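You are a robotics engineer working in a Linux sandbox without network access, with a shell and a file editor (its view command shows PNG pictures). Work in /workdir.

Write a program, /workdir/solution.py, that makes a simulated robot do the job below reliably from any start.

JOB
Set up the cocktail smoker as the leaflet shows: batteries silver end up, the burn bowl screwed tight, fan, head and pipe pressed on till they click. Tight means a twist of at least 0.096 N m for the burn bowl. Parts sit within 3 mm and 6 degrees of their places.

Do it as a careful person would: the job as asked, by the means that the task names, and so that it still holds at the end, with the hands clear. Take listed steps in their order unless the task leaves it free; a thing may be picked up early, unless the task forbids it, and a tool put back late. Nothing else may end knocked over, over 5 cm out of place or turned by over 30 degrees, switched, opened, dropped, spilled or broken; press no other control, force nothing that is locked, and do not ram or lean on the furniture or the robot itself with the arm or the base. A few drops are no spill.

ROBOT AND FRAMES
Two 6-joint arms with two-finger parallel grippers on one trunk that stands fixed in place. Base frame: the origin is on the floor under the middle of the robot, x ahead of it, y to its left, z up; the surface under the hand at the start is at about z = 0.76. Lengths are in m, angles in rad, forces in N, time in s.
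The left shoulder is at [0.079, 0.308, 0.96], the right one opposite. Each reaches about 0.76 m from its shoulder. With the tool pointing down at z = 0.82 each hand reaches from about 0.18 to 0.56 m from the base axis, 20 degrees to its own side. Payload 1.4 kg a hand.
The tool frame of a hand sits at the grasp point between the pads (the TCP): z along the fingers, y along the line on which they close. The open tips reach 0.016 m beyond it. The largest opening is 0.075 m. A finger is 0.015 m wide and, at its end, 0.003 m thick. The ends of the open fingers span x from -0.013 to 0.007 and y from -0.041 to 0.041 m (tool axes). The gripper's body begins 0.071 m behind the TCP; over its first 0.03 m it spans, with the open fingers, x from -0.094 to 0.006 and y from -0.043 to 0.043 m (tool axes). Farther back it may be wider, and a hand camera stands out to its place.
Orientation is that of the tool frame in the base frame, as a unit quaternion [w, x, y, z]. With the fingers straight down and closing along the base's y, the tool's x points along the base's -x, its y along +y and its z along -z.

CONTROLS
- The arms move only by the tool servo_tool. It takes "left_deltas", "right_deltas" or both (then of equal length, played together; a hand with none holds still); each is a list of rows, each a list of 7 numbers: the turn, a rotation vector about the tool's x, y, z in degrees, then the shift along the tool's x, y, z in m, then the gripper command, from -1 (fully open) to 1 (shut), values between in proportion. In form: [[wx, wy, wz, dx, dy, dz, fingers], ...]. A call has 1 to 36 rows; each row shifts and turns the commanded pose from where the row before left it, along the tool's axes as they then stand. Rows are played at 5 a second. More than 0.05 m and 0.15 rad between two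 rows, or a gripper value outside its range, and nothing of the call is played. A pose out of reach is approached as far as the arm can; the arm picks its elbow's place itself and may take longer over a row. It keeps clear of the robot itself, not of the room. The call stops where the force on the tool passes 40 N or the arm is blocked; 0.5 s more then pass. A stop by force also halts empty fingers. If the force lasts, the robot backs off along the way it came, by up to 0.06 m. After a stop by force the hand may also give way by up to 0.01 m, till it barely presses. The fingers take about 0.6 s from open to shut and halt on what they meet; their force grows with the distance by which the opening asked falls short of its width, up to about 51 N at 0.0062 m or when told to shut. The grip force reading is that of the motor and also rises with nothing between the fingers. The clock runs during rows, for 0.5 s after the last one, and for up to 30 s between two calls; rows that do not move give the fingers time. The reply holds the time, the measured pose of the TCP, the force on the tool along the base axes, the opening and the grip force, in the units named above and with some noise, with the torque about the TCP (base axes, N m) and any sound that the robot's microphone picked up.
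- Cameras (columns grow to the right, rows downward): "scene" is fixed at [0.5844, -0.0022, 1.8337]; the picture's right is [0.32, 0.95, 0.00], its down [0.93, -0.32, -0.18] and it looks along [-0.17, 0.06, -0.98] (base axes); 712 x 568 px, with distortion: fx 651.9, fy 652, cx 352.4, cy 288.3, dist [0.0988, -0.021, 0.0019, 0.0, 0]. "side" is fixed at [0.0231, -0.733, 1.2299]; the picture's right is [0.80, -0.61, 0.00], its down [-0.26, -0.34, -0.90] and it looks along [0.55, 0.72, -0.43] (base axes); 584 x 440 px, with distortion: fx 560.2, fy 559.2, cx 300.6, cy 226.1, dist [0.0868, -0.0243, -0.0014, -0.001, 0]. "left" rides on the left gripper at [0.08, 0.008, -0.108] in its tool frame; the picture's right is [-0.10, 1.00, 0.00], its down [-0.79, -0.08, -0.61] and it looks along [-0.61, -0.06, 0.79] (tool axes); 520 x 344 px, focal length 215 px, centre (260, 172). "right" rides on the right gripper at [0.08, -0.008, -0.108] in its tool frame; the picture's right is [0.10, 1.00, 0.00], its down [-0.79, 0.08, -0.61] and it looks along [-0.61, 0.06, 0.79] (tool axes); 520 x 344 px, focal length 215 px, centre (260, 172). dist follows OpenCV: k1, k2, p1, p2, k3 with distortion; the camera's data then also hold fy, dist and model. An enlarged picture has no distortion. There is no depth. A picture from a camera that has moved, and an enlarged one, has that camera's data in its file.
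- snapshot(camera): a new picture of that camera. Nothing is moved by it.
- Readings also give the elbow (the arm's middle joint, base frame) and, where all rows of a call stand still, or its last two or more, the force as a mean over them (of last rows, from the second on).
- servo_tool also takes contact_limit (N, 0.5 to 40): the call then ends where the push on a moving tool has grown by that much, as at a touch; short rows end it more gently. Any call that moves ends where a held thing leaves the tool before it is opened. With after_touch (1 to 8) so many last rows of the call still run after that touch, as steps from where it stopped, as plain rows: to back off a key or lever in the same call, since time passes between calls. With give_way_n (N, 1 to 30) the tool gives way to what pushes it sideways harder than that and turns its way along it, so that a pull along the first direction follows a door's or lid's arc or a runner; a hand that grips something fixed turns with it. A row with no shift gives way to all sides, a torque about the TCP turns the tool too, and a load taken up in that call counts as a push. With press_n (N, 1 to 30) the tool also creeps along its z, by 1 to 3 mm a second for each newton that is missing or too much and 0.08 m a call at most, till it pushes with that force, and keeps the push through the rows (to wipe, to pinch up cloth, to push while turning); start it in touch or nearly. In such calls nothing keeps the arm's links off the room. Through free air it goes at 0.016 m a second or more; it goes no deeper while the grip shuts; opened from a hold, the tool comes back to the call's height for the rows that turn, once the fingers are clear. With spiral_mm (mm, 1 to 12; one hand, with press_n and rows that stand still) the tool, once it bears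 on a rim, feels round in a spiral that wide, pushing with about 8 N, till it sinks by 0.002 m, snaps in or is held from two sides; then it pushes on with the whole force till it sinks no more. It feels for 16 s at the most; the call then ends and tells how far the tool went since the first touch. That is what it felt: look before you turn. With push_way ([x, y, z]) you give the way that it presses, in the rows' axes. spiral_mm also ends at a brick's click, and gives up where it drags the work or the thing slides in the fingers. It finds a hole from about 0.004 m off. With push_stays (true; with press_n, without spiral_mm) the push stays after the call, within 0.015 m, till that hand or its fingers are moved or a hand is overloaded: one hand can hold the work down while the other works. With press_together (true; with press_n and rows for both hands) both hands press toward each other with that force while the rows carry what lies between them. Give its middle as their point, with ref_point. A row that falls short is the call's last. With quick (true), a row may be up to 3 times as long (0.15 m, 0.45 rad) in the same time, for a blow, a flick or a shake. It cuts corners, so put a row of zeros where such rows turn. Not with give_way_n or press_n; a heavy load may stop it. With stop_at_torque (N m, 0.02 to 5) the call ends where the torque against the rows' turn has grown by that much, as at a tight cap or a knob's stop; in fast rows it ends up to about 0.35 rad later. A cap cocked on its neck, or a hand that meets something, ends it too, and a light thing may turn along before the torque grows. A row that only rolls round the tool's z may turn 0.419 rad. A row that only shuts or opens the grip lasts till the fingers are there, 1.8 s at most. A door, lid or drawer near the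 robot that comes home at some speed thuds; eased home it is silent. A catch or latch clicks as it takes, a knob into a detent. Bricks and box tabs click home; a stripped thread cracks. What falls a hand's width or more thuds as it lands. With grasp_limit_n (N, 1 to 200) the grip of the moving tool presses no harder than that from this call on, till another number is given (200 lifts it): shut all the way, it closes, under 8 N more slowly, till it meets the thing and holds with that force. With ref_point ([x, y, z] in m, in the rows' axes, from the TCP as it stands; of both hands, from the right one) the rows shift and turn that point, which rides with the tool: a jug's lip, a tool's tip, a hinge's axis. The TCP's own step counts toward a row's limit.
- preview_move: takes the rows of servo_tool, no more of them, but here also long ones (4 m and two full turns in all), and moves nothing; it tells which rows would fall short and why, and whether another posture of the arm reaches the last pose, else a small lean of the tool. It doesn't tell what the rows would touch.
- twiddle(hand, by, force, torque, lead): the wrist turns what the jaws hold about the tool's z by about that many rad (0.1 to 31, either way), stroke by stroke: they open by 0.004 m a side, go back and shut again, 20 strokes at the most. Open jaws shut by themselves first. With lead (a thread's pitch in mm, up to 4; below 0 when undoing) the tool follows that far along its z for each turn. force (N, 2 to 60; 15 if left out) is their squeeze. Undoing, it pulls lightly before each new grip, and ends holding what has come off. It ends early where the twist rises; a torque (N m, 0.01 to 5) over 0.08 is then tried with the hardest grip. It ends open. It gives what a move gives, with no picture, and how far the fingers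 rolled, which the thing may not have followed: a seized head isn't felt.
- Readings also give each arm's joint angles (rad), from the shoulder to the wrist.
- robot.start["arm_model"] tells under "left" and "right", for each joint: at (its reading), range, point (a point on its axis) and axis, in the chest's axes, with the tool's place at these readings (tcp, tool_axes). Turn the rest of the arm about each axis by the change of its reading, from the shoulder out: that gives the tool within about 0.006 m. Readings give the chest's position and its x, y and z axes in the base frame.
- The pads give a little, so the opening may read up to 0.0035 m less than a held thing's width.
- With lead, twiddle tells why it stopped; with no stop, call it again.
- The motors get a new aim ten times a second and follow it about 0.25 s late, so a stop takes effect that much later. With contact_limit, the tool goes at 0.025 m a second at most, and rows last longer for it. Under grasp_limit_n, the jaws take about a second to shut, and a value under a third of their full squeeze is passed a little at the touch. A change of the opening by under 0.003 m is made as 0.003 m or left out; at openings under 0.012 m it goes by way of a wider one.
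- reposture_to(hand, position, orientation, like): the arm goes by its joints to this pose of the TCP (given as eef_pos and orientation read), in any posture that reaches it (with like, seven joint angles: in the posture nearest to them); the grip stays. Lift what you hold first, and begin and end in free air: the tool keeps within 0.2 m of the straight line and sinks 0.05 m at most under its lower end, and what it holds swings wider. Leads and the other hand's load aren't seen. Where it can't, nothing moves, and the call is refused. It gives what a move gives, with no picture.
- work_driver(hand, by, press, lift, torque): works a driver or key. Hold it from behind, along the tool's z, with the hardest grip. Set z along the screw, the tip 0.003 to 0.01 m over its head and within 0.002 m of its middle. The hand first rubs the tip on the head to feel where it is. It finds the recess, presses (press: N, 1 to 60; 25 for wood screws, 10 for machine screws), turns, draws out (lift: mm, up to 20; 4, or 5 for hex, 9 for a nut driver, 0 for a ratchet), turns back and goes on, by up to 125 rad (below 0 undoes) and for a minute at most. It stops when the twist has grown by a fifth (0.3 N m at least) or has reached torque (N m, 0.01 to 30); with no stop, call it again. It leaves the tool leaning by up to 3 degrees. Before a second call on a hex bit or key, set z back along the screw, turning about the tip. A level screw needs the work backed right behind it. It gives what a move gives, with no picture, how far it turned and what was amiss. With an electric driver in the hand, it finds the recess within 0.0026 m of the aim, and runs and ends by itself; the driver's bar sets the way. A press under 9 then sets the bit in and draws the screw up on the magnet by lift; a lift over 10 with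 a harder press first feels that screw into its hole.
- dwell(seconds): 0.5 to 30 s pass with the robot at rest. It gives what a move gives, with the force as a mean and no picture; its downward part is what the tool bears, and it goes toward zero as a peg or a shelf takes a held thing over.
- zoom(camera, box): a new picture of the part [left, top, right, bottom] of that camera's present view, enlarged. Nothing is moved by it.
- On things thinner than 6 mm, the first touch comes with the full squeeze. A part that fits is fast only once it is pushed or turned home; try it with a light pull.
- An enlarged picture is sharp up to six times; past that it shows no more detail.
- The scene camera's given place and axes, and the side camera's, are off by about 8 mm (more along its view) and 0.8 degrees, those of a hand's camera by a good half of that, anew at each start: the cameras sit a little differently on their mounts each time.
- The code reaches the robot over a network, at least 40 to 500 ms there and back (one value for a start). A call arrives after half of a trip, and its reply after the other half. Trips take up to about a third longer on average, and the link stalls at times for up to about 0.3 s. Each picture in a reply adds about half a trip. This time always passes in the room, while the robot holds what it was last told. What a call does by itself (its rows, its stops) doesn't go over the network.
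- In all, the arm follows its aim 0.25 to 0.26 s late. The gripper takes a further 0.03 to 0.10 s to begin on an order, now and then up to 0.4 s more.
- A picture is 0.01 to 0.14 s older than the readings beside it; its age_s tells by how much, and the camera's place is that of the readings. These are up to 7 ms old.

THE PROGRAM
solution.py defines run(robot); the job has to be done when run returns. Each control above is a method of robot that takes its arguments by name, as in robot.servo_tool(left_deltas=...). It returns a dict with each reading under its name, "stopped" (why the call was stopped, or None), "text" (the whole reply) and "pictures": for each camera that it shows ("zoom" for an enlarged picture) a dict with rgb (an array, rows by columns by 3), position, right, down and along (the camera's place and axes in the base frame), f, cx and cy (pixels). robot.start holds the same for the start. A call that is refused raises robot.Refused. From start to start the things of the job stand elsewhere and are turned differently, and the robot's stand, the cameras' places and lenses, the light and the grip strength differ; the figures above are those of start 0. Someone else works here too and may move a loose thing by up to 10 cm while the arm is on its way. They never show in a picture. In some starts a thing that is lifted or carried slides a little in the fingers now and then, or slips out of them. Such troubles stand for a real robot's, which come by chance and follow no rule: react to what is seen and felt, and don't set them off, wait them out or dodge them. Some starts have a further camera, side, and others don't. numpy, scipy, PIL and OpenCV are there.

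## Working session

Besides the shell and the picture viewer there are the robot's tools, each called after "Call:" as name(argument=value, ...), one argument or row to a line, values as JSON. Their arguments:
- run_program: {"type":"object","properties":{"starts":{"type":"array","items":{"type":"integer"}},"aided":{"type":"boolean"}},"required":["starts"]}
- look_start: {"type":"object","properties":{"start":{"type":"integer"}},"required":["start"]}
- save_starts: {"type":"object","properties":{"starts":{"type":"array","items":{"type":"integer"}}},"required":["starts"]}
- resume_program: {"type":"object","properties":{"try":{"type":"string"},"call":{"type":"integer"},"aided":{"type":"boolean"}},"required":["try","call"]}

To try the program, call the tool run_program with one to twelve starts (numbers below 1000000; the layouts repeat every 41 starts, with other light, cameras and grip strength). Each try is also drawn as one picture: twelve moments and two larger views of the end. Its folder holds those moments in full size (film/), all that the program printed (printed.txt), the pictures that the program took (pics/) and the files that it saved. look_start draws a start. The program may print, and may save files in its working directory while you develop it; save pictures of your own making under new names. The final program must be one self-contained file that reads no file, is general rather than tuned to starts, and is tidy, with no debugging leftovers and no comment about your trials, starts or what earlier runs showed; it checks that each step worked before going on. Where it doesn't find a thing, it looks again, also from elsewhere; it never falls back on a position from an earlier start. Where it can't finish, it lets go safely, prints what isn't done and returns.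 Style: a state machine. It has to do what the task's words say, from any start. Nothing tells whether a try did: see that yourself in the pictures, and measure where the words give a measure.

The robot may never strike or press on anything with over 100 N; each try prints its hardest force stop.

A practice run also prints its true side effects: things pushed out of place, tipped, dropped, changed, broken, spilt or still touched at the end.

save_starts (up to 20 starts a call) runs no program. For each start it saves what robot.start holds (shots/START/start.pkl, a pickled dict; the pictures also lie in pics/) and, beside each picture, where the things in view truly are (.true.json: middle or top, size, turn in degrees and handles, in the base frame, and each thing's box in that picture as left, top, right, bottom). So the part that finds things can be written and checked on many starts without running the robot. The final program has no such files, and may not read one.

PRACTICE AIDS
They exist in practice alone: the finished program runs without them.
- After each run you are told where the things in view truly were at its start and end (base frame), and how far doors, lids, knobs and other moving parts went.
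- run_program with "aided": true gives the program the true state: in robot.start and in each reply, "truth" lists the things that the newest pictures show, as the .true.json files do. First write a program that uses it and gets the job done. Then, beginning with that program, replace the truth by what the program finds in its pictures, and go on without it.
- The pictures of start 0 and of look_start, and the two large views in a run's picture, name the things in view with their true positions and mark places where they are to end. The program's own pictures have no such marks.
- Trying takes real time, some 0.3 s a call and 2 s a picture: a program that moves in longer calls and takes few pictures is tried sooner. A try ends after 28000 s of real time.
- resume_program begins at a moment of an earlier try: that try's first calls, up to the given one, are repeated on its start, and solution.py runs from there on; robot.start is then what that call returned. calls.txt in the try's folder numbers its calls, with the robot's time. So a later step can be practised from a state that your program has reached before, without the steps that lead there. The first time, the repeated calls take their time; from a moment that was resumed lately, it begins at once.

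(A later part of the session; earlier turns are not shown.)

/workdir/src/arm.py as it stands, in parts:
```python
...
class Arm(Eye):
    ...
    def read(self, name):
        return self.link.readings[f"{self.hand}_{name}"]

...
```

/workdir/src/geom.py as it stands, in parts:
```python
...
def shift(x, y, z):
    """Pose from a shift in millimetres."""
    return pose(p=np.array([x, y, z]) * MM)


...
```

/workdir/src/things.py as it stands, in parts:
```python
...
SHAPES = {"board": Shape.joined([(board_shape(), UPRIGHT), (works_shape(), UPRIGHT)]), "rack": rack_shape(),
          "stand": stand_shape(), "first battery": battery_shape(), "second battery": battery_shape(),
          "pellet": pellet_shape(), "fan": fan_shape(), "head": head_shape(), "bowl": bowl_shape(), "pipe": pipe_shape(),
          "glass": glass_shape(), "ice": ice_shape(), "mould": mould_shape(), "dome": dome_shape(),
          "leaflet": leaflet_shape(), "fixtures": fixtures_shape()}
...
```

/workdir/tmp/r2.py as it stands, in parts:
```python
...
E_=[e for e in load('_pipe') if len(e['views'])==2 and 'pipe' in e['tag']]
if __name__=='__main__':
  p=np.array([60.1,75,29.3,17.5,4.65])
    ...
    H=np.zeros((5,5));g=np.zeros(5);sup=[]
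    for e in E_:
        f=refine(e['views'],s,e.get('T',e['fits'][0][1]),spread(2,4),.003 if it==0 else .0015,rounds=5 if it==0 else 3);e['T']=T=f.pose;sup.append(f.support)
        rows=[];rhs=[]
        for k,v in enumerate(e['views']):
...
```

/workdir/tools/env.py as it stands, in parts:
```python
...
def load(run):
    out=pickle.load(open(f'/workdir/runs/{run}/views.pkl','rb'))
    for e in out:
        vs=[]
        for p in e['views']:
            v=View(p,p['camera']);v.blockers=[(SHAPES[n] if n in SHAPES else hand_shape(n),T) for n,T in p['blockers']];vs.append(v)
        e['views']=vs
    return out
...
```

View /workdir/tmp/a.png

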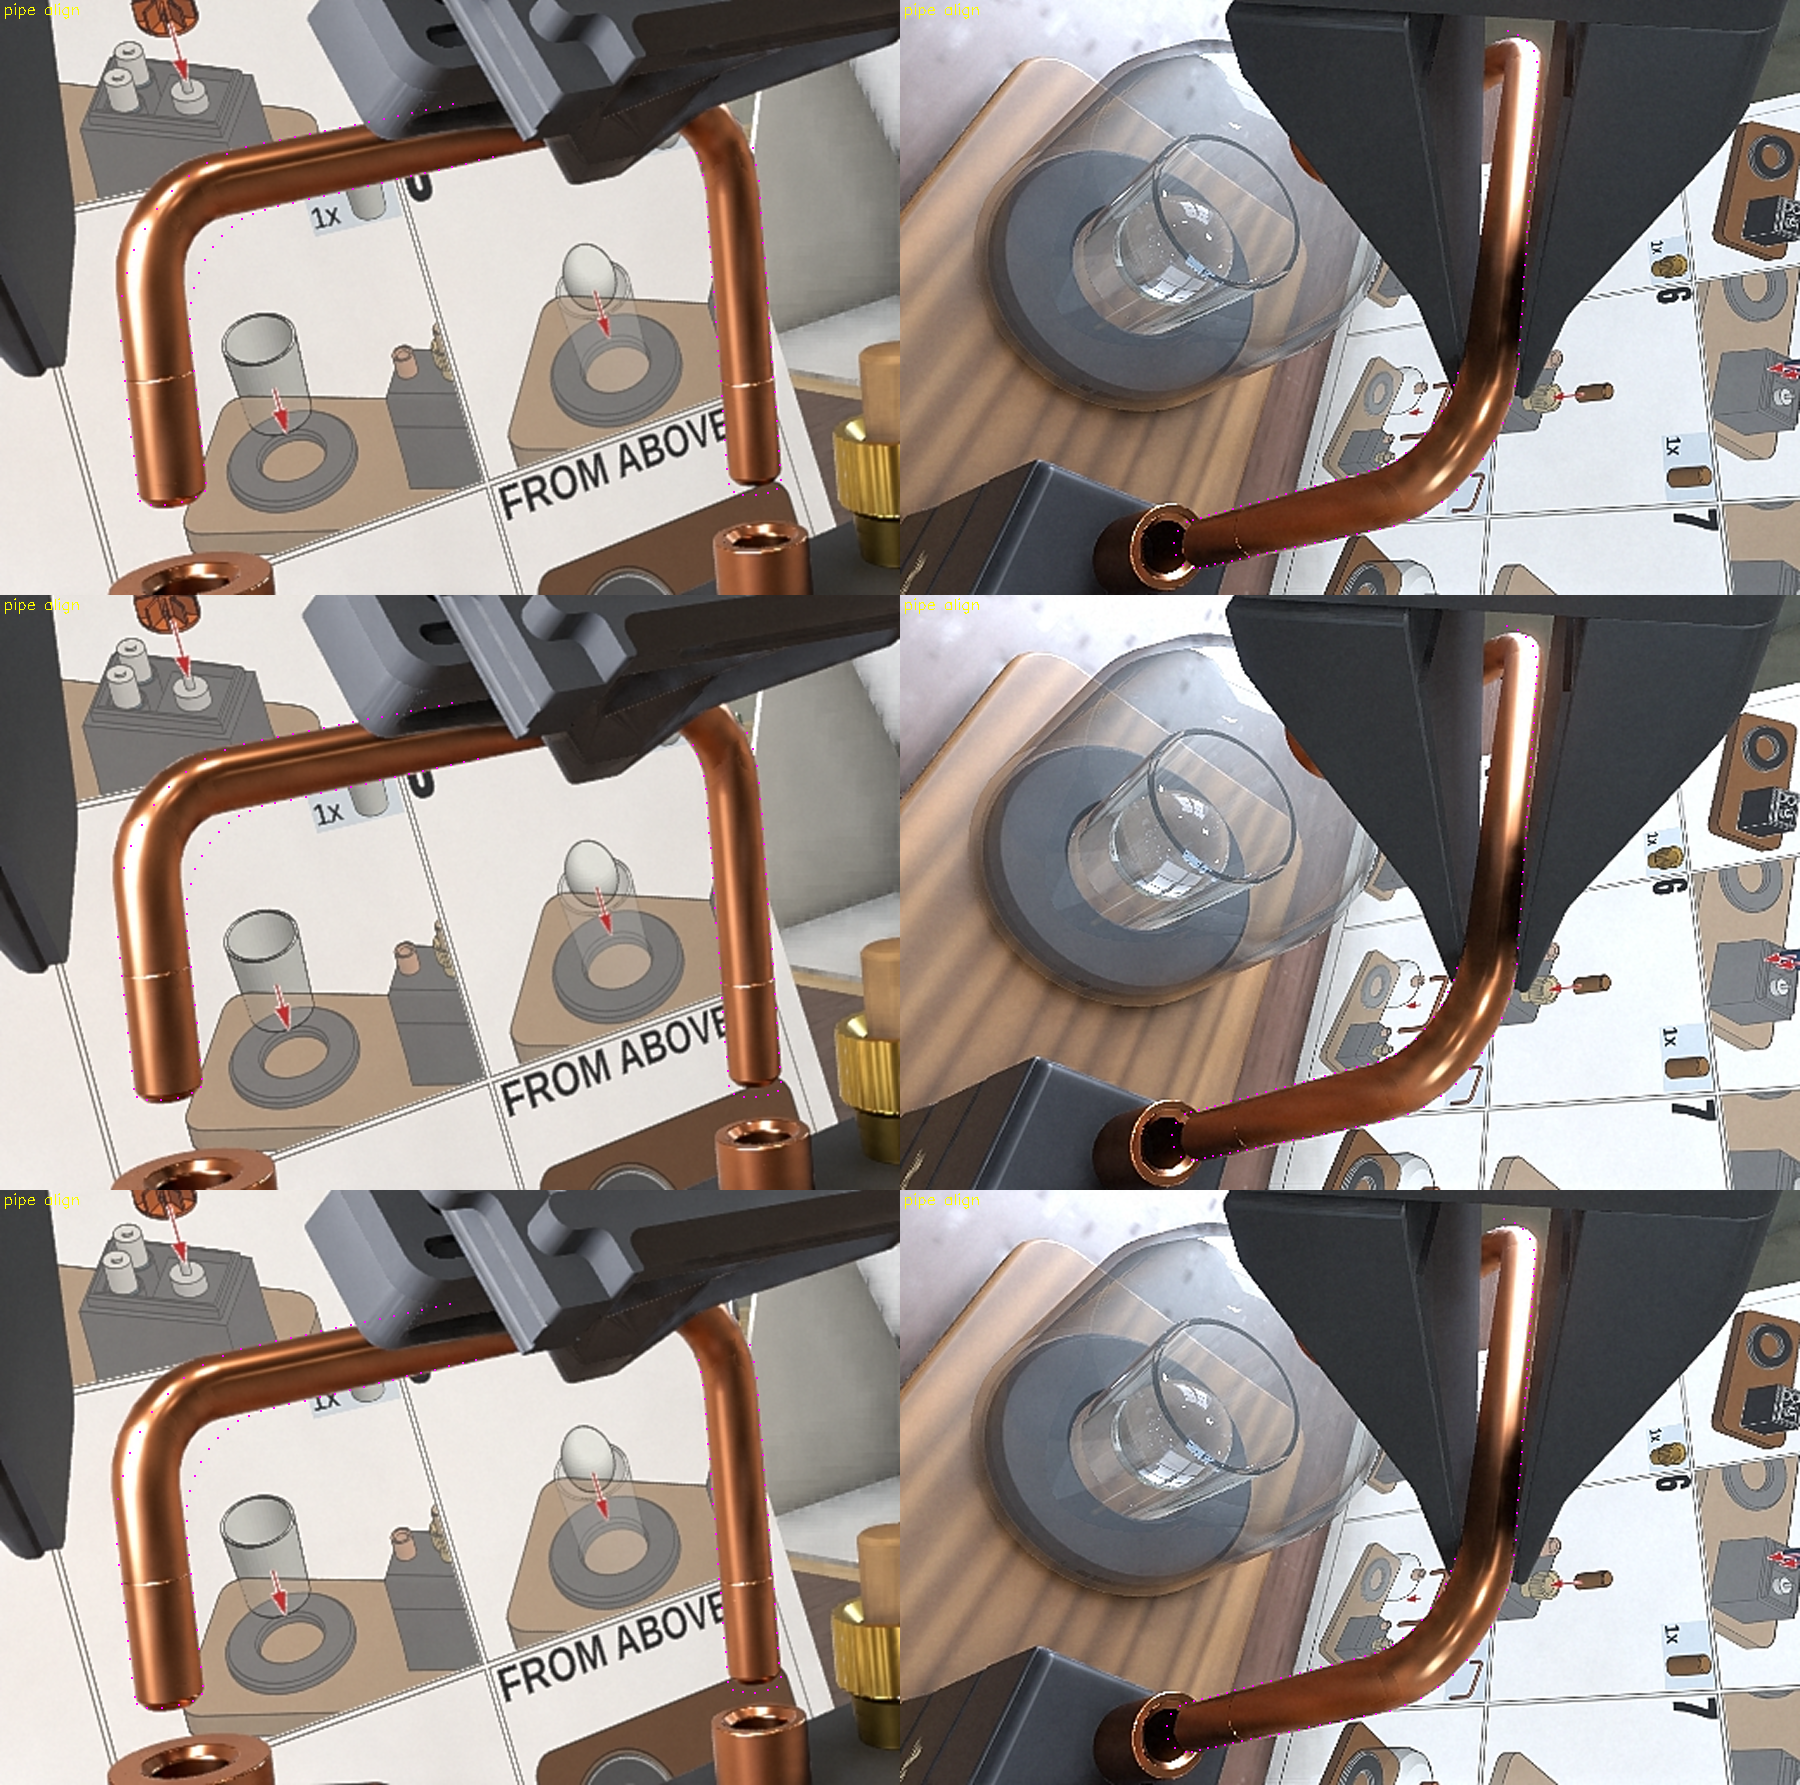

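```bash
cd /workdir && python - <<'E'
s=open('tmp/r2.py').read()
s=s.replace("if __name__","for e in E_:\n    for v in e['views']: v.blockers=[b for b in v.blockers if b[0] is not SHAPES['pipe']]\nif __name__")
s=s.replace("e.get('T',e['fits'][0][1])","e.get('T',e['fits'][0][1]@shift(0,0,2.5))")
open('tmp/r2.py','w').write(s)
E
time python tmp/r2.py
```

```text
[60.1  75.   29.3  17.5   4.65] 0.7077400852366107 [0.01 0.04 0.06 0.05 0.  ]
[60.18 75.25 29.44 17.77  4.74] 0.7302083053996655 [0.01 0.04 0.06 0.05 0.  ]
[60.2  75.36 29.53 17.88  4.77] 0.7355738185301579 [0.01 0.04 0.06 0.05 0.  ]
[60.21 75.41 29.56 17.96  4.79] 0.7364231066315768 [0.01 0.04 0.06 0.05 0.  ]
[60.21 75.43 29.57 18.02  4.8 ] 0.737298140716739 [0.01 0.04 0.06 0.05 0.  ]
[60.21 75.45 29.6  18.06  4.8 ] 0.7376777010769157 [0.01 0.04 0.06 0.05 0.  ]
[60.2  75.45 29.6  18.09  4.8 ] 0.7382899436688054 [0.01 0.04 0.06 0.05 0.  ]
[60.2  75.46 29.61 18.11  4.8 ] 0.7386768806129671 [0.01 0.04 0.06 0.05 0.  ]
[60.2  75.46 29.61 18.12  4.8 ] 0.7383623056132518 [0.01 0.04 0.06 0.05 0.  ]
[60.2  75.46 29.6  18.14  4.8 ] 0.7389196011200271 [0.01 0.04 0.06 0.05 0.  ]
[60.2  75.46 29.59 18.17  4.8 ] 0.7386413292966806 [0.01 0.04 0.06 0.05 0.  ]
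[60.2  75.46 29.6  18.16  4.8 ] 0.7387800458607368 [0.01 0.04 0.06 0.05 0.  ]
[60.2  75.46 29.61 18.19  4.8 ] 0.7399712604246845 [0.01 0.04 0.06 0.05 0.  ]
[60.2  75.47 29.61 18.21  4.8 ] 0.7406106156248914 [0.01 0.04 0.06 0.05 0.  ]
022_start3 align [3.3 1.1 0.4 | -8.2 -0.5 23.1]  | 0.60->0.70 [-0.5 -1.0 -1.1 | 1.8 -1.2 0.7]  | 0.75->0.80 [1.3 1.0 0.1 | -0.2 0.6 -0.1]
022_start3 align [-0.5 -1.0 1.7 | -0.1 -8.5 34.7]  | 0.82->0.81 [0.5 -0.8 -0.5 | -0.9 -0.1 1.3]  | 0.64->0.69 [0.6 0.6 -0.8 | -2.5 0.5 -0.5]
022_start3 check [-1.8 -1.4 0.3 | -0.6 -1.4 -1.1]  | 0.76->0.77 [1.3 -0.3 -0.4 | -1.3 0.0 2.7]  | 0.57->0.69 [1.7 0.4 -1.2 | -1.6 0.6 0.3]
025_start4 align [-0.4 -0.2 -0.3 | 1.8 -0.7 24.4]  | 0.69->0.78 [-0.6 -0.4 0.5 | 0.3 -0.6 0.8]  | 0.76->0.77 [0.1 -0.0 -0.2 | 0.5 -0.4 0.2]
025_start4 align [0.5 0.0 0.1 | 1.2 0.7 26.2]  | 0.78->0.81 [-0.0 0.3 0.5 | -0.4 -0.6 1.4]  | 0.77->0.80 [0.3 0.0 -0.3 | 0.0 0.4 0.0]
025_start4 check [0.3 -1.7 -0.0 | -0.5 1.2 -2.8]  | 0.81->0.84 [0.9 -1.0 -0.6 | 0.0 0.7 0.9]  | 0.57->0.63 [1.0 1.4 -0.4 | 1.1 -1.3 2.0]
025_start5 align [-0.3 0.2 0.3 | 1.0 -0.7 26.2]  | 0.80->0.83 [-0.1 -0.5 -0.1 | 0.3 0.0 -0.2]  | 0.71->0.73 [0.5 0.1 -0.2 | 0.4 -0.3 0.1]
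025_start5 align [-0.9 0.1 0.4 | -1.0 -0.5 21.9]  | 0.82->0.85 [-0.2 0.2 0.5 | -0.2 -0.7 0.7]  | 0.73->0.75 [0.5 0.1 -0.2 | 0.5 -0.4 0.2]
025_start5 check [-0.1 -1.4 0.8 | -0.7 0.8 -1.4]  | 0.82->0.85 [0.5 -0.7 -0.4 | -1.3 -0.6 1.5]  | 0.57->0.63 [0.0 0.7 -0.0 | -0.2 -0.3 -0.8]
026_start7 align [-1.0 1.5 0.3 | 0.7 -1.6 22.9]  | 0.71->0.76 [-0.3 -0.2 0.3 | 0.2 -0.3 0.5]  | 0.73->0.76 [0.5 0.1 0.0 | -0.2 0.3 -0.1]
026_start7 align [0.2 0.6 0.2 | 0.0 0.2 25.4]  | 0.74->0.81 [-0.1 -0.1 0.5 | 0.1 -0.4 1.0]  | 0.73->0.75 [0.4 0.1 0.0 | -0.1 0.3 -0.0]
026_start7 check [0.9 -0.9 -0.2 | -1.1 1.8 -1.5]  | 0.76->0.79 [0.1 -1.2 -0.6 | 0.8 0.2 0.0]  | 0.82->0.85 [0.3 0.3 0.1 | 1.2 -1.2 0.6]
026_start8 align [-1.2 1.5 0.6 | 0.6 -1.4 24.6]  | 0.77->0.78 [0.2 -0.2 0.0 | 0.2 0.2 0.2]  | 0.81->0.82 [0.0 0.2 -0.1 | 1.1 -0.4 0.5]
026_start8 align [-0.7 1.4 0.6 | 0.5 -2.1 24.7]  | 0.76->0.79 [0.2 0.0 0.2 | -0.1 -0.2 0.6]  | 0.79->0.80 [-0.1 0.3 -0.0 | 0.2 -0.1 0.3]
026_start8 check [-0.0 -0.0 0.2 | -1.8 0.4 1.5]  | 0.79->0.81 [-0.1 -0.8 -0.5 | 1.0 0.8 -1.1]  | 0.70->0.77 [0.1 0.6 0.0 | 1.0 -0.5 -2.3]
028_start6 align [2.2 1.4 1.3 | -7.5 6.4 22.8]  | 0.41->0.53 [-2.9 2.5 1.1 | 4.0 -2.2 -4.3]  | 0.78->0.83 [-0.4 -0.4 -0.7 | 4.3 -4.0 1.4]
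028_start6 align [0.1 0.4 1.4 | -4.7 2.9 23.3]  | 0.46->0.63 [-2.2 0.5 1.1 | -1.3 -2.0 -0.8]  | 0.73->0.80 [0.6 0.1 -0.8 | 4.2 -3.5 1.8]
028_start6 check [-3.6 1.1 -0.7 | -2.3 -5.3 10.4]  | 0.31->0.32 [-0.5 -0.1 0.4 | -1.2 -3.3 1.5]  | 0.32->0.33 [0.3 0.3 0.2 | -0.4 0.3 -0.1]
028_start6 insert [0.3 0.7 1.3 | -0.9 1.2 19.1]  | 0.67->0.76 [-0.4 -0.3 -0.6 | 1.7 2.6 -1.9]  | 0.78->0.89 [-0.1 0.8 -0.2 | 1.4 -0.2 1.1]
031_start10 align [30.2 -5.0 -1.0 | 4.8 36.3 51.4]  | 0.88->0.90 [0.5 0.5 0.1 | -0.3 0.7 -0.9]  | 0.82->0.82 [0.0 -0.1 -0.1 | 0.5 -0.3 0.2]
031_start11 align [0.4 -0.3 -1.0 | 1.7 -0.1 25.5]  | 0.68->0.79 [-0.4 -0.3 0.5 | -1.8 -1.2 1.5]  | 0.79->0.82 [0.2 0.1 -0.1 | 0.6 -0.5 0.3]
031_start11 align [0.2 0.4 -0.3 | -0.5 0.1 23.8]  | 0.70->0.74 [-0.2 -0.1 0.6 | -1.6 -1.1 1.8]  | 0.80->0.81 [0.2 0.0 -0.1 | 0.8 -0.6 0.3]
031_start11 check [0.6 -0.3 0.3 | 0.1 0.2 0.5]  | 0.71->0.73 [-0.1 -1.5 -0.4 | -2.5 -0.9 1.6]  | 0.81->0.83 [-0.1 0.0 -0.3 | 2.0 -1.9 0.7]
031_start5 align [0.3 0.0 -0.9 | 2.6 0.0 24.1]  | 0.80->0.85 [0.0 -0.2 0.1 | -0.1 -0.3 0.4]  | 0.72->0.74 [-0.0 -0.2 -0.7 | 1.0 -1.5 0.4]
031_start5 align [-0.3 -0.0 -0.3 | 0.2 -0.1 23.7]  | 0.83->0.85 [-0.6 -0.2 0.2 | -0.1 -0.4 -0.4]  | 0.71->0.75 [0.2 -0.2 -0.9 | 0.9 -1.0 0.4]
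031_start5 check [0.7 -0.2 0.5 | -0.1 1.1 -0.6]  | 0.81->0.85 [0.6 -0.6 -0.4 | -1.0 -0.3 1.2]  | 0.74->0.80 [1.1 0.9 -1.0 | 0.7 -1.5 0.8]
032_start10 align [1.0 0.2 -1.0 | 3.2 1.2 23.6]  | 0.76->0.85 [-0.3 -1.5 -0.1 | -2.0 -0.9 1.2]  | 0.74->0.76 [-0.3 -0.1 -0.2 | 0.6 -0.6 0.2]
032_start10 align [0.2 0.4 -0.4 | -0.2 -0.1 24.1]  | 0.74->0.87 [-0.1 -1.5 -0.2 | -2.2 -0.9 1.5]  | 0.74->0.75 [-0.1 -0.1 -0.3 | 1.1 -0.9 0.4]
032_start10 check [0.9 -0.5 -0.6 | -0.5 1.6 0.3]  | 0.83->0.86 [-0.7 -1.3 -0.5 | -0.7 -1.1 0.2]  | 0.81->0.86 [0.5 0.7 -0.2 | -0.2 0.2 0.5]
033_start12 align [-1.2 1.7 0.6 | 1.4 -1.6 25.7]  | 0.76->0.79 [-0.4 -0.3 -0.1 | 0.3 0.2 -1.3]  | 0.79->0.82 [0.0 -0.2 -0.3 | 1.6 -0.8 0.6]
033_start12 align [-0.2 0.7 0.4 | -1.0 -0.6 24.3]  | 0.78->0.80 [-0.2 -0.3 -0.1 | 0.3 0.2 -0.5]  | 0.78->0.79 [0.1 0.1 -0.2 | -0.6 0.7 -0.2]
033_start12 check [0.6 0.3 1.1 | -0.4 -0.2 0.9]  | 0.71->0.82 [1.1 -1.6 -1.5 | 0.3 1.8 -0.9]  | 0.72->0.73 [-0.4 -0.2 -0.2 | 1.8 -1.4 0.4]
033_start12 insert [-1.0 0.1 0.4 | 0.1 -0.2 13.8]  | 0.75->0.76 [-0.0 0.2 0.2 | -0.2 0.5 -0.8]  | 0.82->0.82 [0.1 0.1 -0.2 | 1.1 -0.7 0.4]
033_start14 align [-0.3 1.3 0.3 | 1.2 -0.9 26.7]  | 0.73->0.77 [-0.6 -0.4 0.3 | 0.3 -0.2 -0.5]  | 0.69->0.78 [-0.4 0.3 0.5 | -3.2 2.9 -0.9]
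033_start14 align [1.1 0.4 0.2 | -0.3 0.9 27.9]  | 0.73->0.76 [-0.3 -0.3 -0.2 | 0.4 0.4 -0.9]  | 0.74->0.81 [-0.2 -0.0 -0.5 | -0.4 0.9 -0.2]
033_start14 check [1.1 -0.2 -0.1 | -0.5 1.5 0.4]  | 0.82->0.83 [0.1 -0.9 -0.7 | 1.1 1.2 -1.0]  | 0.79->0.83 [0.7 1.1 -0.1 | 0.7 -1.0 1.3]
033_start15 align [0.8 -0.2 -1.5 | 2.5 0.9 24.9]  | 0.65->0.77 [-0.7 -0.4 0.3 | -0.4 -0.5 -0.5]  | 0.75->0.77 [-0.6 -0.1 -0.2 | 0.3 -0.6 0.1]
033_start15 align [1.0 -0.1 -1.1 | -0.1 1.5 25.5]  | 0.62->0.74 [-1.1 -0.5 0.2 | -0.3 -0.6 -1.0]  | 0.71->0.75 [-0.7 -0.2 -0.2 | 0.4 -0.7 0.1]
033_start15 check [0.7 -0.2 1.2 | 0.1 0.1 0.5]  | 0.75->0.77 [-0.3 0.1 0.0 | -0.1 -0.0 -0.7]  | 0.79->0.81 [-0.4 0.1 -0.3 | 0.1 -0.4 0.1]
033_start15 insert [0.3 0.2 0.8 | -0.1 0.5 14.1]  | 0.62->0.76 [-1.2 -0.4 0.4 | -0.2 -0.9 -0.9]  | 0.75->0.79 [-0.7 0.1 -0.4 | 1.2 -1.9 0.2]
034_start16 align [-0.1 0.1 -0.2 | 2.0 -1.5 25.9]  | 0.77->0.81 [-0.2 -0.6 -0.5 | 0.7 0.9 -1.1]  | 0.77->0.88 [-0.0 0.9 0.1 | -2.3 0.6 -0.1]
034_start16 align [0.6 0.4 0.2 | -0.8 -0.0 24.3]  | 0.74->0.78 [-0.0 -0.8 -0.7 | 0.8 1.2 -1.2]  | 0.78->0.86 [-0.1 0.7 0.1 | -2.6 0.7 -0.4]
034_start16 check [0.3 0.2 0.8 | -1.5 -0.6 0.7]  | 0.80->0.81 [0.1 -0.8 -0.9 | 0.5 0.7 -0.4]  | 0.88->0.90 [0.1 0.3 0.1 | -0.9 0.3 -0.6]
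035_start13 align [0.6 0.4 -1.4 | 0.5 2.2 27.0]  | 0.72->0.80 [-1.2 0.0 -0.3 | 1.5 1.4 -0.7]  | 0.78->0.83 [0.6 -0.0 -0.5 | 0.3 0.4 0.5]
035_start13 align [1.1 1.0 -1.9 | -2.4 4.3 27.7]  | 0.68->0.78 [-1.2 0.1 -0.3 | 1.6 1.6 -0.7]  | 0.81->0.91 [0.7 0.1 -0.8 | 0.1 1.1 0.2]
035_start13 insert [1.2 0.8 -1.7 | -1.2 4.0 16.3]  | 0.70->0.76 [-1.4 0.2 0.1 | 0.3 -0.2 -0.4]  | 0.86->0.91 [0.3 -0.2 -0.4 | 0.3 0.2 0.2]
035_start19 align [-0.0 1.3 0.5 | -0.2 -1.1 24.3]  | 0.77->0.78 [-0.4 -0.2 -0.0 | 0.3 0.2 -0.5]  | 0.90->0.92 [-0.0 0.2 0.0 | -1.6 0.5 -0.5]
035_start19 align [0.5 0.7 0.3 | -0.2 0.4 26.9]  | 0.78->0.82 [-0.2 -0.2 -0.1 | 0.4 0.6 -0.7]  | 0.87->0.90 [-0.1 0.3 0.1 | -2.2 0.7 -0.6]
035_start19 check [0.1 0.1 0.7 | -1.4 -0.1 0.8]  | 0.79->0.84 [-0.1 -1.0 -0.9 | 0.8 0.7 -0.5]  | 0.77->0.85 [-0.1 0.1 0.2 | -1.2 0.3 -0.9]
real	0m34.006s
user	0m34.024s
sys	0m0.172s
```

```bash
cd /workdir && awk '/call 310/,/call 362/' runs/035_start18/log.txt | cut -c1-330 | head -40; awk '$1>=310 && $1<=323' runs/035_start18/trace.txt | cut -c1-250; sed -n 318,324p runs/035_start18/calls.txt; grep -l "left the tool" runs/*/log.txt; grep -h -B2 "left the tool\|thud" runs/*/log.txt | cut -c1-250
```

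```text
== approach ['bowl'] t 389.8 real 667 call 310
  plan ('right', '2.9', '(-10 30)', '(31 30)') None
  locate bowl 0.87 117 moved [-0.5 0.7 -0.0 deg | -0.4 -3.0 -2.5 mm] 1
  locate bowl 0.84 119 moved [-0.6 0.6 -0.0 deg | 0.2 0.3 0.1 mm] 1
== grasp ['bowl'] t 399.6 real 683 call 314
  settle True [-0.76  0.35 -1.52]
  grip (0, 35) 26.5 31.9
== carry ['bowl'] t 410.0 real 701 call 319
== lost ['bowl'] t 413.7 real 710 call 320
   !! right None ['heard: thud, thud']
== find ['bowl'] t 415.5 real 713 call 321
  spot Search(span=1, step=1, grain=1.5, least=0.55) 0.47 107 [505.4  168.1  778.63] -0
  spot Search(span=1, step=1, grain=1.5, least=0.55) 0.51 85 [509.15 168.89 778.81] -0
  spot Search(span=360, step=12, grain=1.5, least=0.55) 0.56 31 [636.08 398.32 759.96] 30
  spot Search(span=1, step=1, grain=1.5, least=0.55) 0.50 120 [552.59 -95.54 779.47] -0
  spot Search(span=1, step=1, grain=1.5, least=0.55) 0.53 78 [561.45 -89.35 779.04] -0
  spot Search(span=360, step=12, grain=1.5, least=0.55) 0.64 118 [563.82 -86.78 778.1 ] 127
  spot Search(span=1, step=1, grain=1.5, least=0.55) 0.48 118 [511.21 184.86 779.31] -0
  spot Search(span=1, step=1, grain=1.5, least=0.55) 0.47 76 [529.5  181.09 779.25] 0
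  spot Search(span=360, step=12, grain=1.5, least=0.55) 0.71 30 [741.22 396.93 760.22] 75
  spot Search(span=1, step=1, grain=1.5, least=0.55) 0.54 100 [561.64 -81.16 778.36] -0
  spot Search(span=1, step=1, grain=1.5, least=0.55) 0.61 58 [570.94 -77.8  778.36] -0
  spot Search(span=360, step=12, grain=1.5, least=0.55) 0.63 78 [521.93  93.58 778.43] -4
== approach ['bowl'] t 448.0 real 802 call 362
311 approach right 14 part  lag [-4. 11.  3. -6.  3.  6.] way [-1  1  1 -1  1  1] sag [-2. -3. -5.  3. -0. -1.] F [-0.5, 1.0, 0.8] M [-0.01, 0.05, 0.02] w 44.6
313 approach right 5 part  lag [-5.  8.  7. -8. -7. -7.] way [-1  1  1 -1 -1 -1] sag [-2. -3. -5.  3. -0. -1.] F [-0.5, 0.7, 0.7] M [-0.01, 0.03, -0.03] w 44.6
315 grasp right 6 part  lag [  4.   7.  12. -18.  -5.  -5.] way [ 1  1  1 -1 -1 -1] sag [-2. -3. -5.  3. -0. -1.] F [0.0, -0.7, 1.8] M [0.0, 0.04, -0.07] w 44.6
316 grasp right 11 part  lag [ 3.  5.  3. -2. -4. -2.] way [ 1  1  1 -1 -1 -1] sag [-2. -3. -5.  3. -0. -1.] F [-0.5, -0.3, 0.5] M [0.0, 0.02, 0.0] w 44.6
317 grasp right 4 part  lag [ 3.  7.  3. -3.  6.  5.] way [ 1  1  1 -1  1  1] sag [-2. -5. -5.  3.  0.  0.] F [-0.2, 0.2, 1.2] M [0.0, 0.04, 0.01] w 44.6
318 grasp right 3 part  lag [ 1.  5.  4. -2.  5. -0.] way [ 1  1  1 -1  1  1] sag [-2. -5. -5.  3.  0.  0.] F [-0.5, -0.8, 1.4] M [0.01, -0.02, 0.01] w 26.5
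319 grasp right 8 part [0.1 -0.0 88.4 deg | 218.7 -172.4 -73.5 mm] lag [  3. -12.  -8.  -2.   5.   5.] way [ 1 -1 -1  1  1  1] sag [-2. -5. -5.  3.  0.  0.] F [-0.3, -0.9, -2.0] M [0.03, 0.03, 0.02] w 26.5
321 lost right 6 part  lag [ -1. -10. -10.   7.   0.  -0.] way [ 0 -1 -1  1  0  0] sag [-2. -5. -5.  3.  0.  0.] F [-0.5, 0.1, -1.5] M [0.02, -0.04, 0.0] w 0.0
322 find right 12 part  lag [ -2.  -2. -15.  14.  -4.  -2.] way [-1 -1 -1  1 -1 -1] sag [-2. -5. -5.  3.  0.  0.] F [0.9, -0.2, 0.0] M [-0.04, 0.01, -0.03] w 0.0
323 find left 18 part  lag [ -3.  -1. -13.   8.  -7. -10.] way [-1 -1 -1  1 -1 -1] sag [0. 0. 0. 0. 0. 0.] F [0.0, 0.0, -0.8] M [0.01, 0.0, 0.02] w 75.0
318 407.8 s servo_tool
319 410.0 s servo_tool
320 413.7 s servo_tool
321 415.5 s servo_tool
322 418.6 s servo_tool
323 422.9 s servo_tool
324 423.1 s zoom
runs/012_start0/log.txt
runs/019_start1/log.txt
== carry ['first battery'] t 105.0 real 112
   !! left None ["left joints allow a turn about the tool's z of: [1.396, -2.618]"]
   !! right stopped in row 5 (right hand): the held thing left the tool; the commanded pose is now the measured one ["right joints allow a turn about the tool's z of: [2.269, -1.92]", 'stopped in row 5 (right hand): the held thing left the tool; the 
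--
truth ([0.551, -0.091, 0.877], 99.0, 3)
  grip (0, 12) 26.2 13.7
   !! right stopped in row 19 (right hand): the held thing left the tool; the commanded pose is now the measured one ['stopped in row 19 (right hand): the held thing left the tool; the commanded pose is now the measured one']
--
truth ([0.55, -0.091, 0.877], 88.0, 1)
  grip (0, 20) 26.5 18.0
   !! right stopped in row 17 (right hand): the held thing left the tool; the commanded pose is now the measured one ['stopped in row 17 (right hand): the held thing left the tool; the commanded pose is now the measured one']
--
truth ([0.549, -0.091, 0.877], 88.0, 1)
  grip (0, 20) 26.5 19.3
   !! right stopped in row 15 (right hand): the held thing left the tool; the commanded pose is now the measured one ['stopped in row 15 (right hand): the held thing left the tool; the commanded pose is now the measured one']
--
truth ([0.549, -0.091, 0.877], 88.0, 1)
  grip (0, 30) 21.9 27.6
   !! right stopped in row 5 (right hand): the held thing left the tool; the commanded pose is now the measured one ['stopped in row 5 (right hand): the held thing left the tool; the commanded pose is now the measured one']
--
truth ([0.549, -0.091, 0.876], 89.0, 1)
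  grip (0, 30) 25.7 27.8
   !! right stopped in row 5 (right hand): the held thing left the tool; the commanded pose is now the measured one ['stopped in row 5 (right hand): the held thing left the tool; the commanded pose is now the measured one']
--
  grip (35,) 35.0 0.1
truth ([0.549, -0.091, 0.876], 89.0, 1)
   !! right stopped in row 3 (right hand): the held thing left the tool; the commanded pose is now the measured one ['stopped in row 3 (right hand): the held thing left the tool; the commanded pose is now the measured one']
--
== grasp ['dome'] t 602.2 real 1183 call 404
  settle False [12.49  8.46 31.89]
   !! left None ['heard: thud']
--
   !! left None ['left hand out of reach, approached as far as the arm can: row 14 (row 14: joint 6 at its end (1 is at the shoulder); short by 0.029 m and 0.14 rad)']
   !! right None ["right hand out of reach, approached as far as the arm can: row 1 (row 1: the arm would meet the robot's body; short by 0.004 m and 0.0 rad)"]
   !! right None ['heard: thud']
--
   !! right stopped in row 6 (right hand): the arm was blocked; the commanded pose is now the measured one ['stopped in row 6 (right hand): the arm was blocked; the commanded pose is now the measured one']
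    play [9.6 3.2 2.1 deg | -21.0 35.9 7.7 mm] F [ 2.66  0.1  25.  ] M [-0.05, -0.01, -0.05] w 8.5
   !! right None ['heard: thud, thud, thud, thud']
--
== carry ['fan'] t 384.3 real 460 call 244
  DROP fan [ 475.33 -125.8   848.2 ]
   !! right None ['heard: thud']
--
== hand_over ['pipe'] t 1582.3 real 2354 call 1031
  DROP pipe [ 656.91 -286.24  846.52]
   !! right None ['heard: thud']
--
== approach ['pipe'] t 908.8 real 1462 call 680
  plan ('right', '7.3', '(130 5)', '(3 40)') ('relay', array([27.  , -3.21, 81.83]), '(-22 56)')
   !! left None ['heard: thud, thud']
--
== carry ['bowl'] t 410.0 real 701 call 319
== lost ['bowl'] t 413.7 real 710 call 320
   !! right None ['heard: thud, thud']
```

View /workdir/runs/035_start18/film.png

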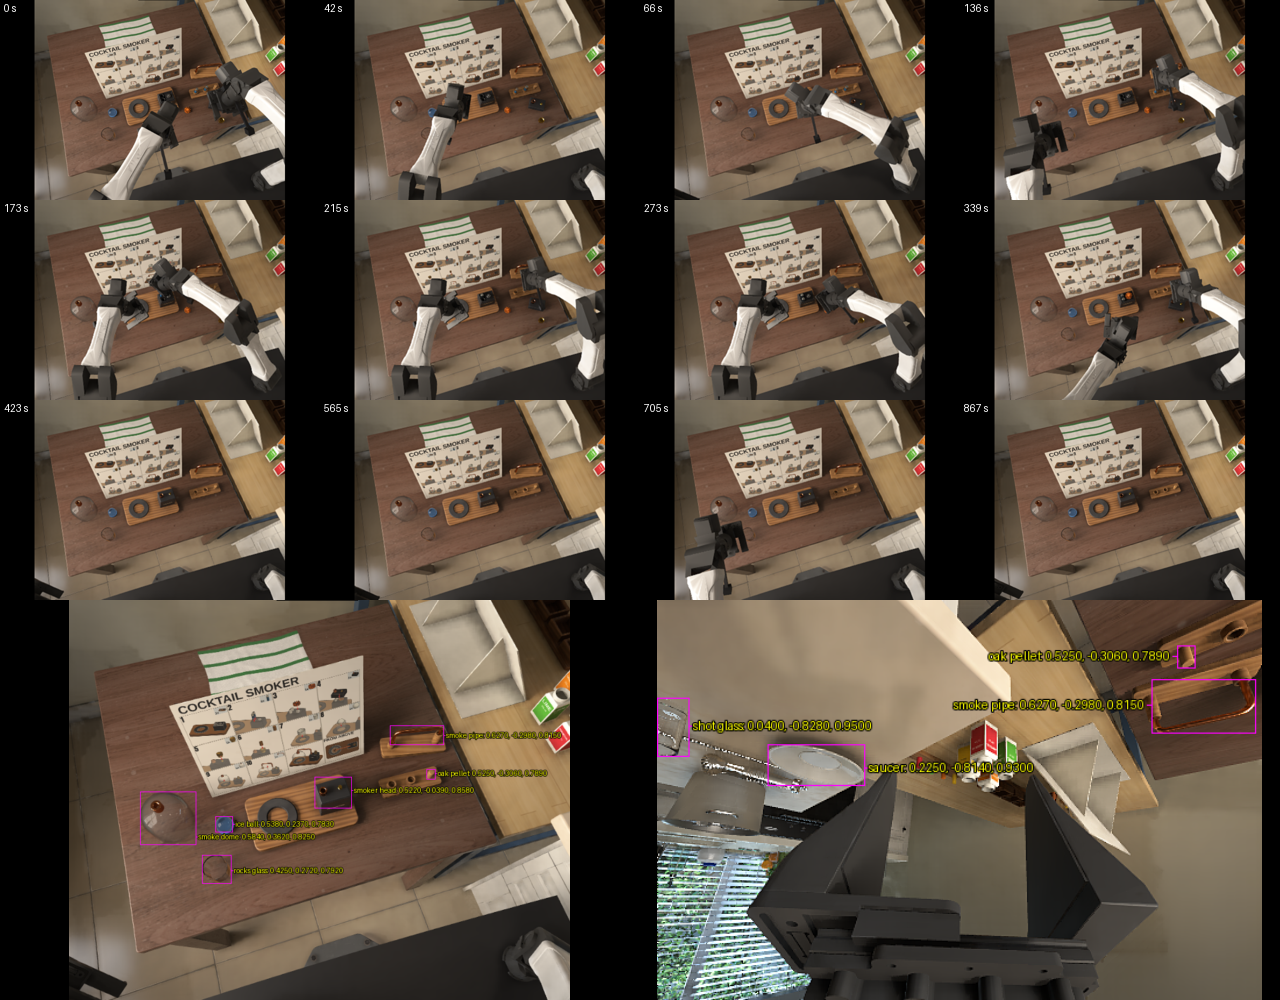

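```bash
cd /workdir && python - <<'E'
import pickle
for c in (319,320,321):
    d=pickle.load(open(f'runs/035_start18/ck_{c}.pkl','rb'))
    print(c,d['state'],d['readings']['t'],d['readings']['right_eef_pos'],d['readings']['stopped'],d['readings']['right_grip_width'],d['readings']['right_force'])
print(pickle.load(open(f'runs/035_start18/ck_320.pkl','rb'))['readings']['text'][:900])
for c in (625,629,642,644):
    d=pickle.load(open(f'runs/035_start13/ck_{c}.pkl','rb'));r=d['readings']
    print(c,d['state'],*[(k,r[k]) for k in r if 'elbow' in k or 'eef' in k or 'joint' in k])
E
cat src/kin.py; grep -h -o "MOVED[^]]*]" <(python tools/sum.py $(cd runs; ls -d 02[2-9]* 03*) 2>/dev/null) | wc -l;  python tools/sum.py $(cd runs; ls -d 02[2-9]* 03*) 2>/dev/null | grep "^#\|MOVED" | sed -E "s/^(  '[a-z ]*').*(MOVED[^]]*\]).*/\1 \2/" | paste -s | sed 's/#/\n#/g'
```

```text
319 carry 410.0 [0.3518, -0.2766, 0.8157] None 0.0265 [-0.3, -0.9, -2.0]
320 lost 413.7 [0.3777, -0.2584, 0.9061] stopped in row 6 (right hand): the held thing left the tool; the commanded pose is now the measured one 0.0 [-2.5, -0.7, -1.4]
321 find 415.5 [0.3785, -0.2585, 0.9391] None 0.0 [-0.5, 0.1, -1.5]
t: 413.7
left_eef_pos: [0.3594, 0.0367, 0.9366]
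left_orientation: [0.367, 0.198, 0.906, -0.069]
left_force: [1.5, -0.7, 1.2]
left_moment: [0.01, 0.03, 0.0]
left_grip_width: 0.075
left_grip_force: 0.0
left_joint angles: [0.806, 0.049, 0.0, 2.089, 0.279, 1.848, 0.272]
left_elbow: [0.0828, 0.276, 1.224]
right_eef_pos: [0.3777, -0.2584, 0.9061]
right_orientation: [0.244, 0.043, 0.968, -0.027]
right_force: [-2.5, -0.7, -1.4]
right_moment: [-0.03, -0.02, -0.04]
right_grip_width: 0.0
right_grip_force: 34.3
right_joint angles: [0.18, -0.035, 0.0, 2.189, 0.513, 1.728, 0.23]
right_elbow: [0.0709, -0.2981, 1.2242]
right joints allow a turn about the tool's z of: [1.92, -2.443]
chest position: [0.0001, 0.0001, 0.96]
chest axes: [[1.0, 0.0, 0.0], [0.0, 1.0, 0.0], [0.0, 0.0, 1.0]]
heard: thud
stopped in row 6 (right hand): the held thing left the tool; the commanded pose is now the measured one
625 hand_over ('left_eef_pos', [0.5228, 0.137, 0.9315]) ('left_joint angles', [0.325, 0.543, 0.0, 1.367, 0.705, 1.503, -0.101]) ('left_elbow', [0.2079, 0.2502, 1.186]) ('right_eef_pos', [0.6431, -0.2713, 0.8829]) ('right_joint angles', [-0.11, 0.89, 0.0, 1.124, 0.62, 1.262, 1.51]) ('right_elbow', [0.2841, -0.3249, 1.1261]) ("right joints allow a turn about the tool's z of", [0.524, -3.665])


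# ---------------------------------------------------------------- kinematics

FLIP = np.diag([-1.0, 1.0, -1.0])
UPPER, FORE, FORE_BEND = 0.264, np.hypot(0.245, 0.06), np.arctan2(0.06, 0.245)
WRIST, HAND = 0.074, np.array([0.044, 0.0, 0.1663])
Q_MIN = np.array([-2.583, -1.536, FORE_BEND, -1.536, 0.035, -2.059])
Q_MAX = np.array([3.019, 2.059, 3.054, 1.536, 3.107, 2.059])


def shoulder(hand):
    return np.array([0.06, 0.3 * SIDE[hand], 0.96])


def bearing(hand, point):
    d = point - shoulder(hand)
    return np.arctan2(d[1], d[0])


def chain(hand, q):
    """Tool pose, and the point and axis of each joint, at joint angles q."""
    s = SIDE[hand]
    R1 = rz(-s * q[0])
    p2 = shoulder(hand) + R1 @ [0.02, 0, 0]
    R2 = R1 @ ry(q[1])
    p3 = p2 + R2 @ [0, 0, UPPER]
    R3 = R2 @ ry(q[2] - np.pi / 2)
    p4 = p3 + R3 @ [0.245, 0, 0.06]
    R4 = R3 @ ry(q[3] - np.pi / 2)
    p5 = p4 + R4 @ [0, 0, -WRIST]
    R5 = R4 @ rx(s * (q[4] - np.pi / 2))
    R = R5 @ rz(s * q[5]) @ FLIP
    points = np.array([shoulder(hand), p2, p3, p4, p5, p5])
    axes = np.array([-s * UP, R1[:, 1], R1[:, 1], R1[:, 1], s * R4[:, 0], s * R5[:, 2]])
    return pose(R, p5 + R @ HAND), points, axes


def fk(hand, q):
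    return chain(hand, q)[0]


def jacobian(hand, q):
    T, points, axes = chain(hand, q)
    return np.vstack([np.cross(axes, T[:3, 3] - points).T, axes.T])


def ik(hand, T):
    """Elbow-up joint angles for a tool pose, or for an array of them; out of reach the elbow is left straight."""
    s, R = SIDE[hand], T[..., :3, :3]
    x, y, z = (T[..., :3, 3] - R @ HAND - shoulder(hand)).T
    swing, M = np.arctan2(y, x), (R @ FLIP).T
    ahead, aside = np.cos(swing) * M[:, 0] + np.sin(swing) * M[:, 1], np.cos(swing) * M[:, 1] - np.sin(swing) * M[:, 0]
    pitch, roll = np.arctan2(ahead[2], M[2, 2]), np.arctan2(aside[0], aside[1])
    lean = -np.arcsin(np.clip(aside[2], -1, 1))
    r, z = np.hypot(x, y) - 0.02 + WRIST * np.sin(pitch), z + WRIST * np.cos(pitch)
    bend = np.arccos(np.clip((r * r + z * z - UPPER ** 2 - FORE ** 2) / (2 * UPPER * FORE), -1, 1))
    q2 = np.arctan2(r, z) - np.arctan2(FORE * np.sin(bend), UPPER + FORE * np.cos(bend))
    q3 = bend + FORE_BEND
    return np.array([-s * swing, q2, q3, pitch + np.pi - q2 - q3, np.pi / 2 + s * lean, s * roll]).T


def tool_axes(heading, tilt):
    """Fingers down, leaning forward by tilt in the direction heading, closing level across it."""
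    return rz(heading) @ ry(-tilt) @ FLIP
37

# 022_start3	  'dome' MOVED[1.7 -3.2 1.2|2.8 6.4 0.8]	  'pipe' MOVED[2.7 -0.5 0.3|-5.2 -2.0 -1.0]	
# 023_start4	
# 024_start4	
# 025_start4	
# 025_start5	  'pipe' MOVED[4.2 -1.3 3.5|2.3 1.0 -1.2]	
# 026_start6	
# 026_start7	  'dome' MOVED[-0.4 -1.7 -0.4|-0.3 -1.9 -4.2]	
# 026_start8	
# 027_start6	
# 028_start6	  'pipe' MOVED[-1.2 -3.3 -4.6|2.2 1.5 -3.4]	
# 029_start9	  'pellet' MOVED[1.5 1.0 1.0|1.5 6.8 -6.8]	
# 030_start9	
# 031_start10	  'dome' MOVED[0.6 2.3 0.0|-4.8 -0.8 -1.0]	  'pipe' MOVED[30.3 -5.1 -1.1|3.8 36.0 12.6]	
# 031_start11	  'pipe' MOVED[3.4 8.8 6.5|-7.8 -0.4 3.7]	
# 031_start5	  'pellet' MOVED[1.5 -0.9 0.2|-0.7 1.7 4.2]	
# 032_start10	  'pipe' MOVED[2.0 -1.0 3.4|-0.1 -3.1 4.2]	
# 033_start12	
# 033_start13	  'first battery' MOVED[-16.0 1.6 3.3|-12.2 -26.8 22.3]	
# 033_start14	  'pipe' MOVED[1.2 0.3 1.6|-1.0 -5.8 2.8]	
# 033_start15	  'pipe' MOVED[-0.2 4.2 3.2|-6.1 -5.9 2.0]	
# 034_start13	  'pipe' MOVED[2.7 1.3 2.8|-4.3 2.9 0.1]	
# 034_start16	  'pipe' MOVED[-2.0 2.2 3.3|-1.9 -6.3 -4.4]	
# 034_start17	  'pipe' MOVED[-3.4 -1.0 4.4|0.3 -2.5 0.5]	
# 034_start18	
# 034_start19	  'dome' MOVED[-0.1 -0.1 0.4|-1.7 4.3 -3.4]	
# 035_start13	  'pipe' MOVED[-1.1 -0.8 0.9|-0.1 -5.4 -1.3]	
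# 035_start17	
# 035_start18	
# 035_start19	  'pipe' MOVED[-2.4 1.5 2.5|-2.7 -8.9 1.5]Traceback (most recent call last):
  File "<stdin>", line 7, in <module>
FileNotFoundError: [Errno 2] No such file or directory: 'runs/035_start13/ck_629.pkl'
```

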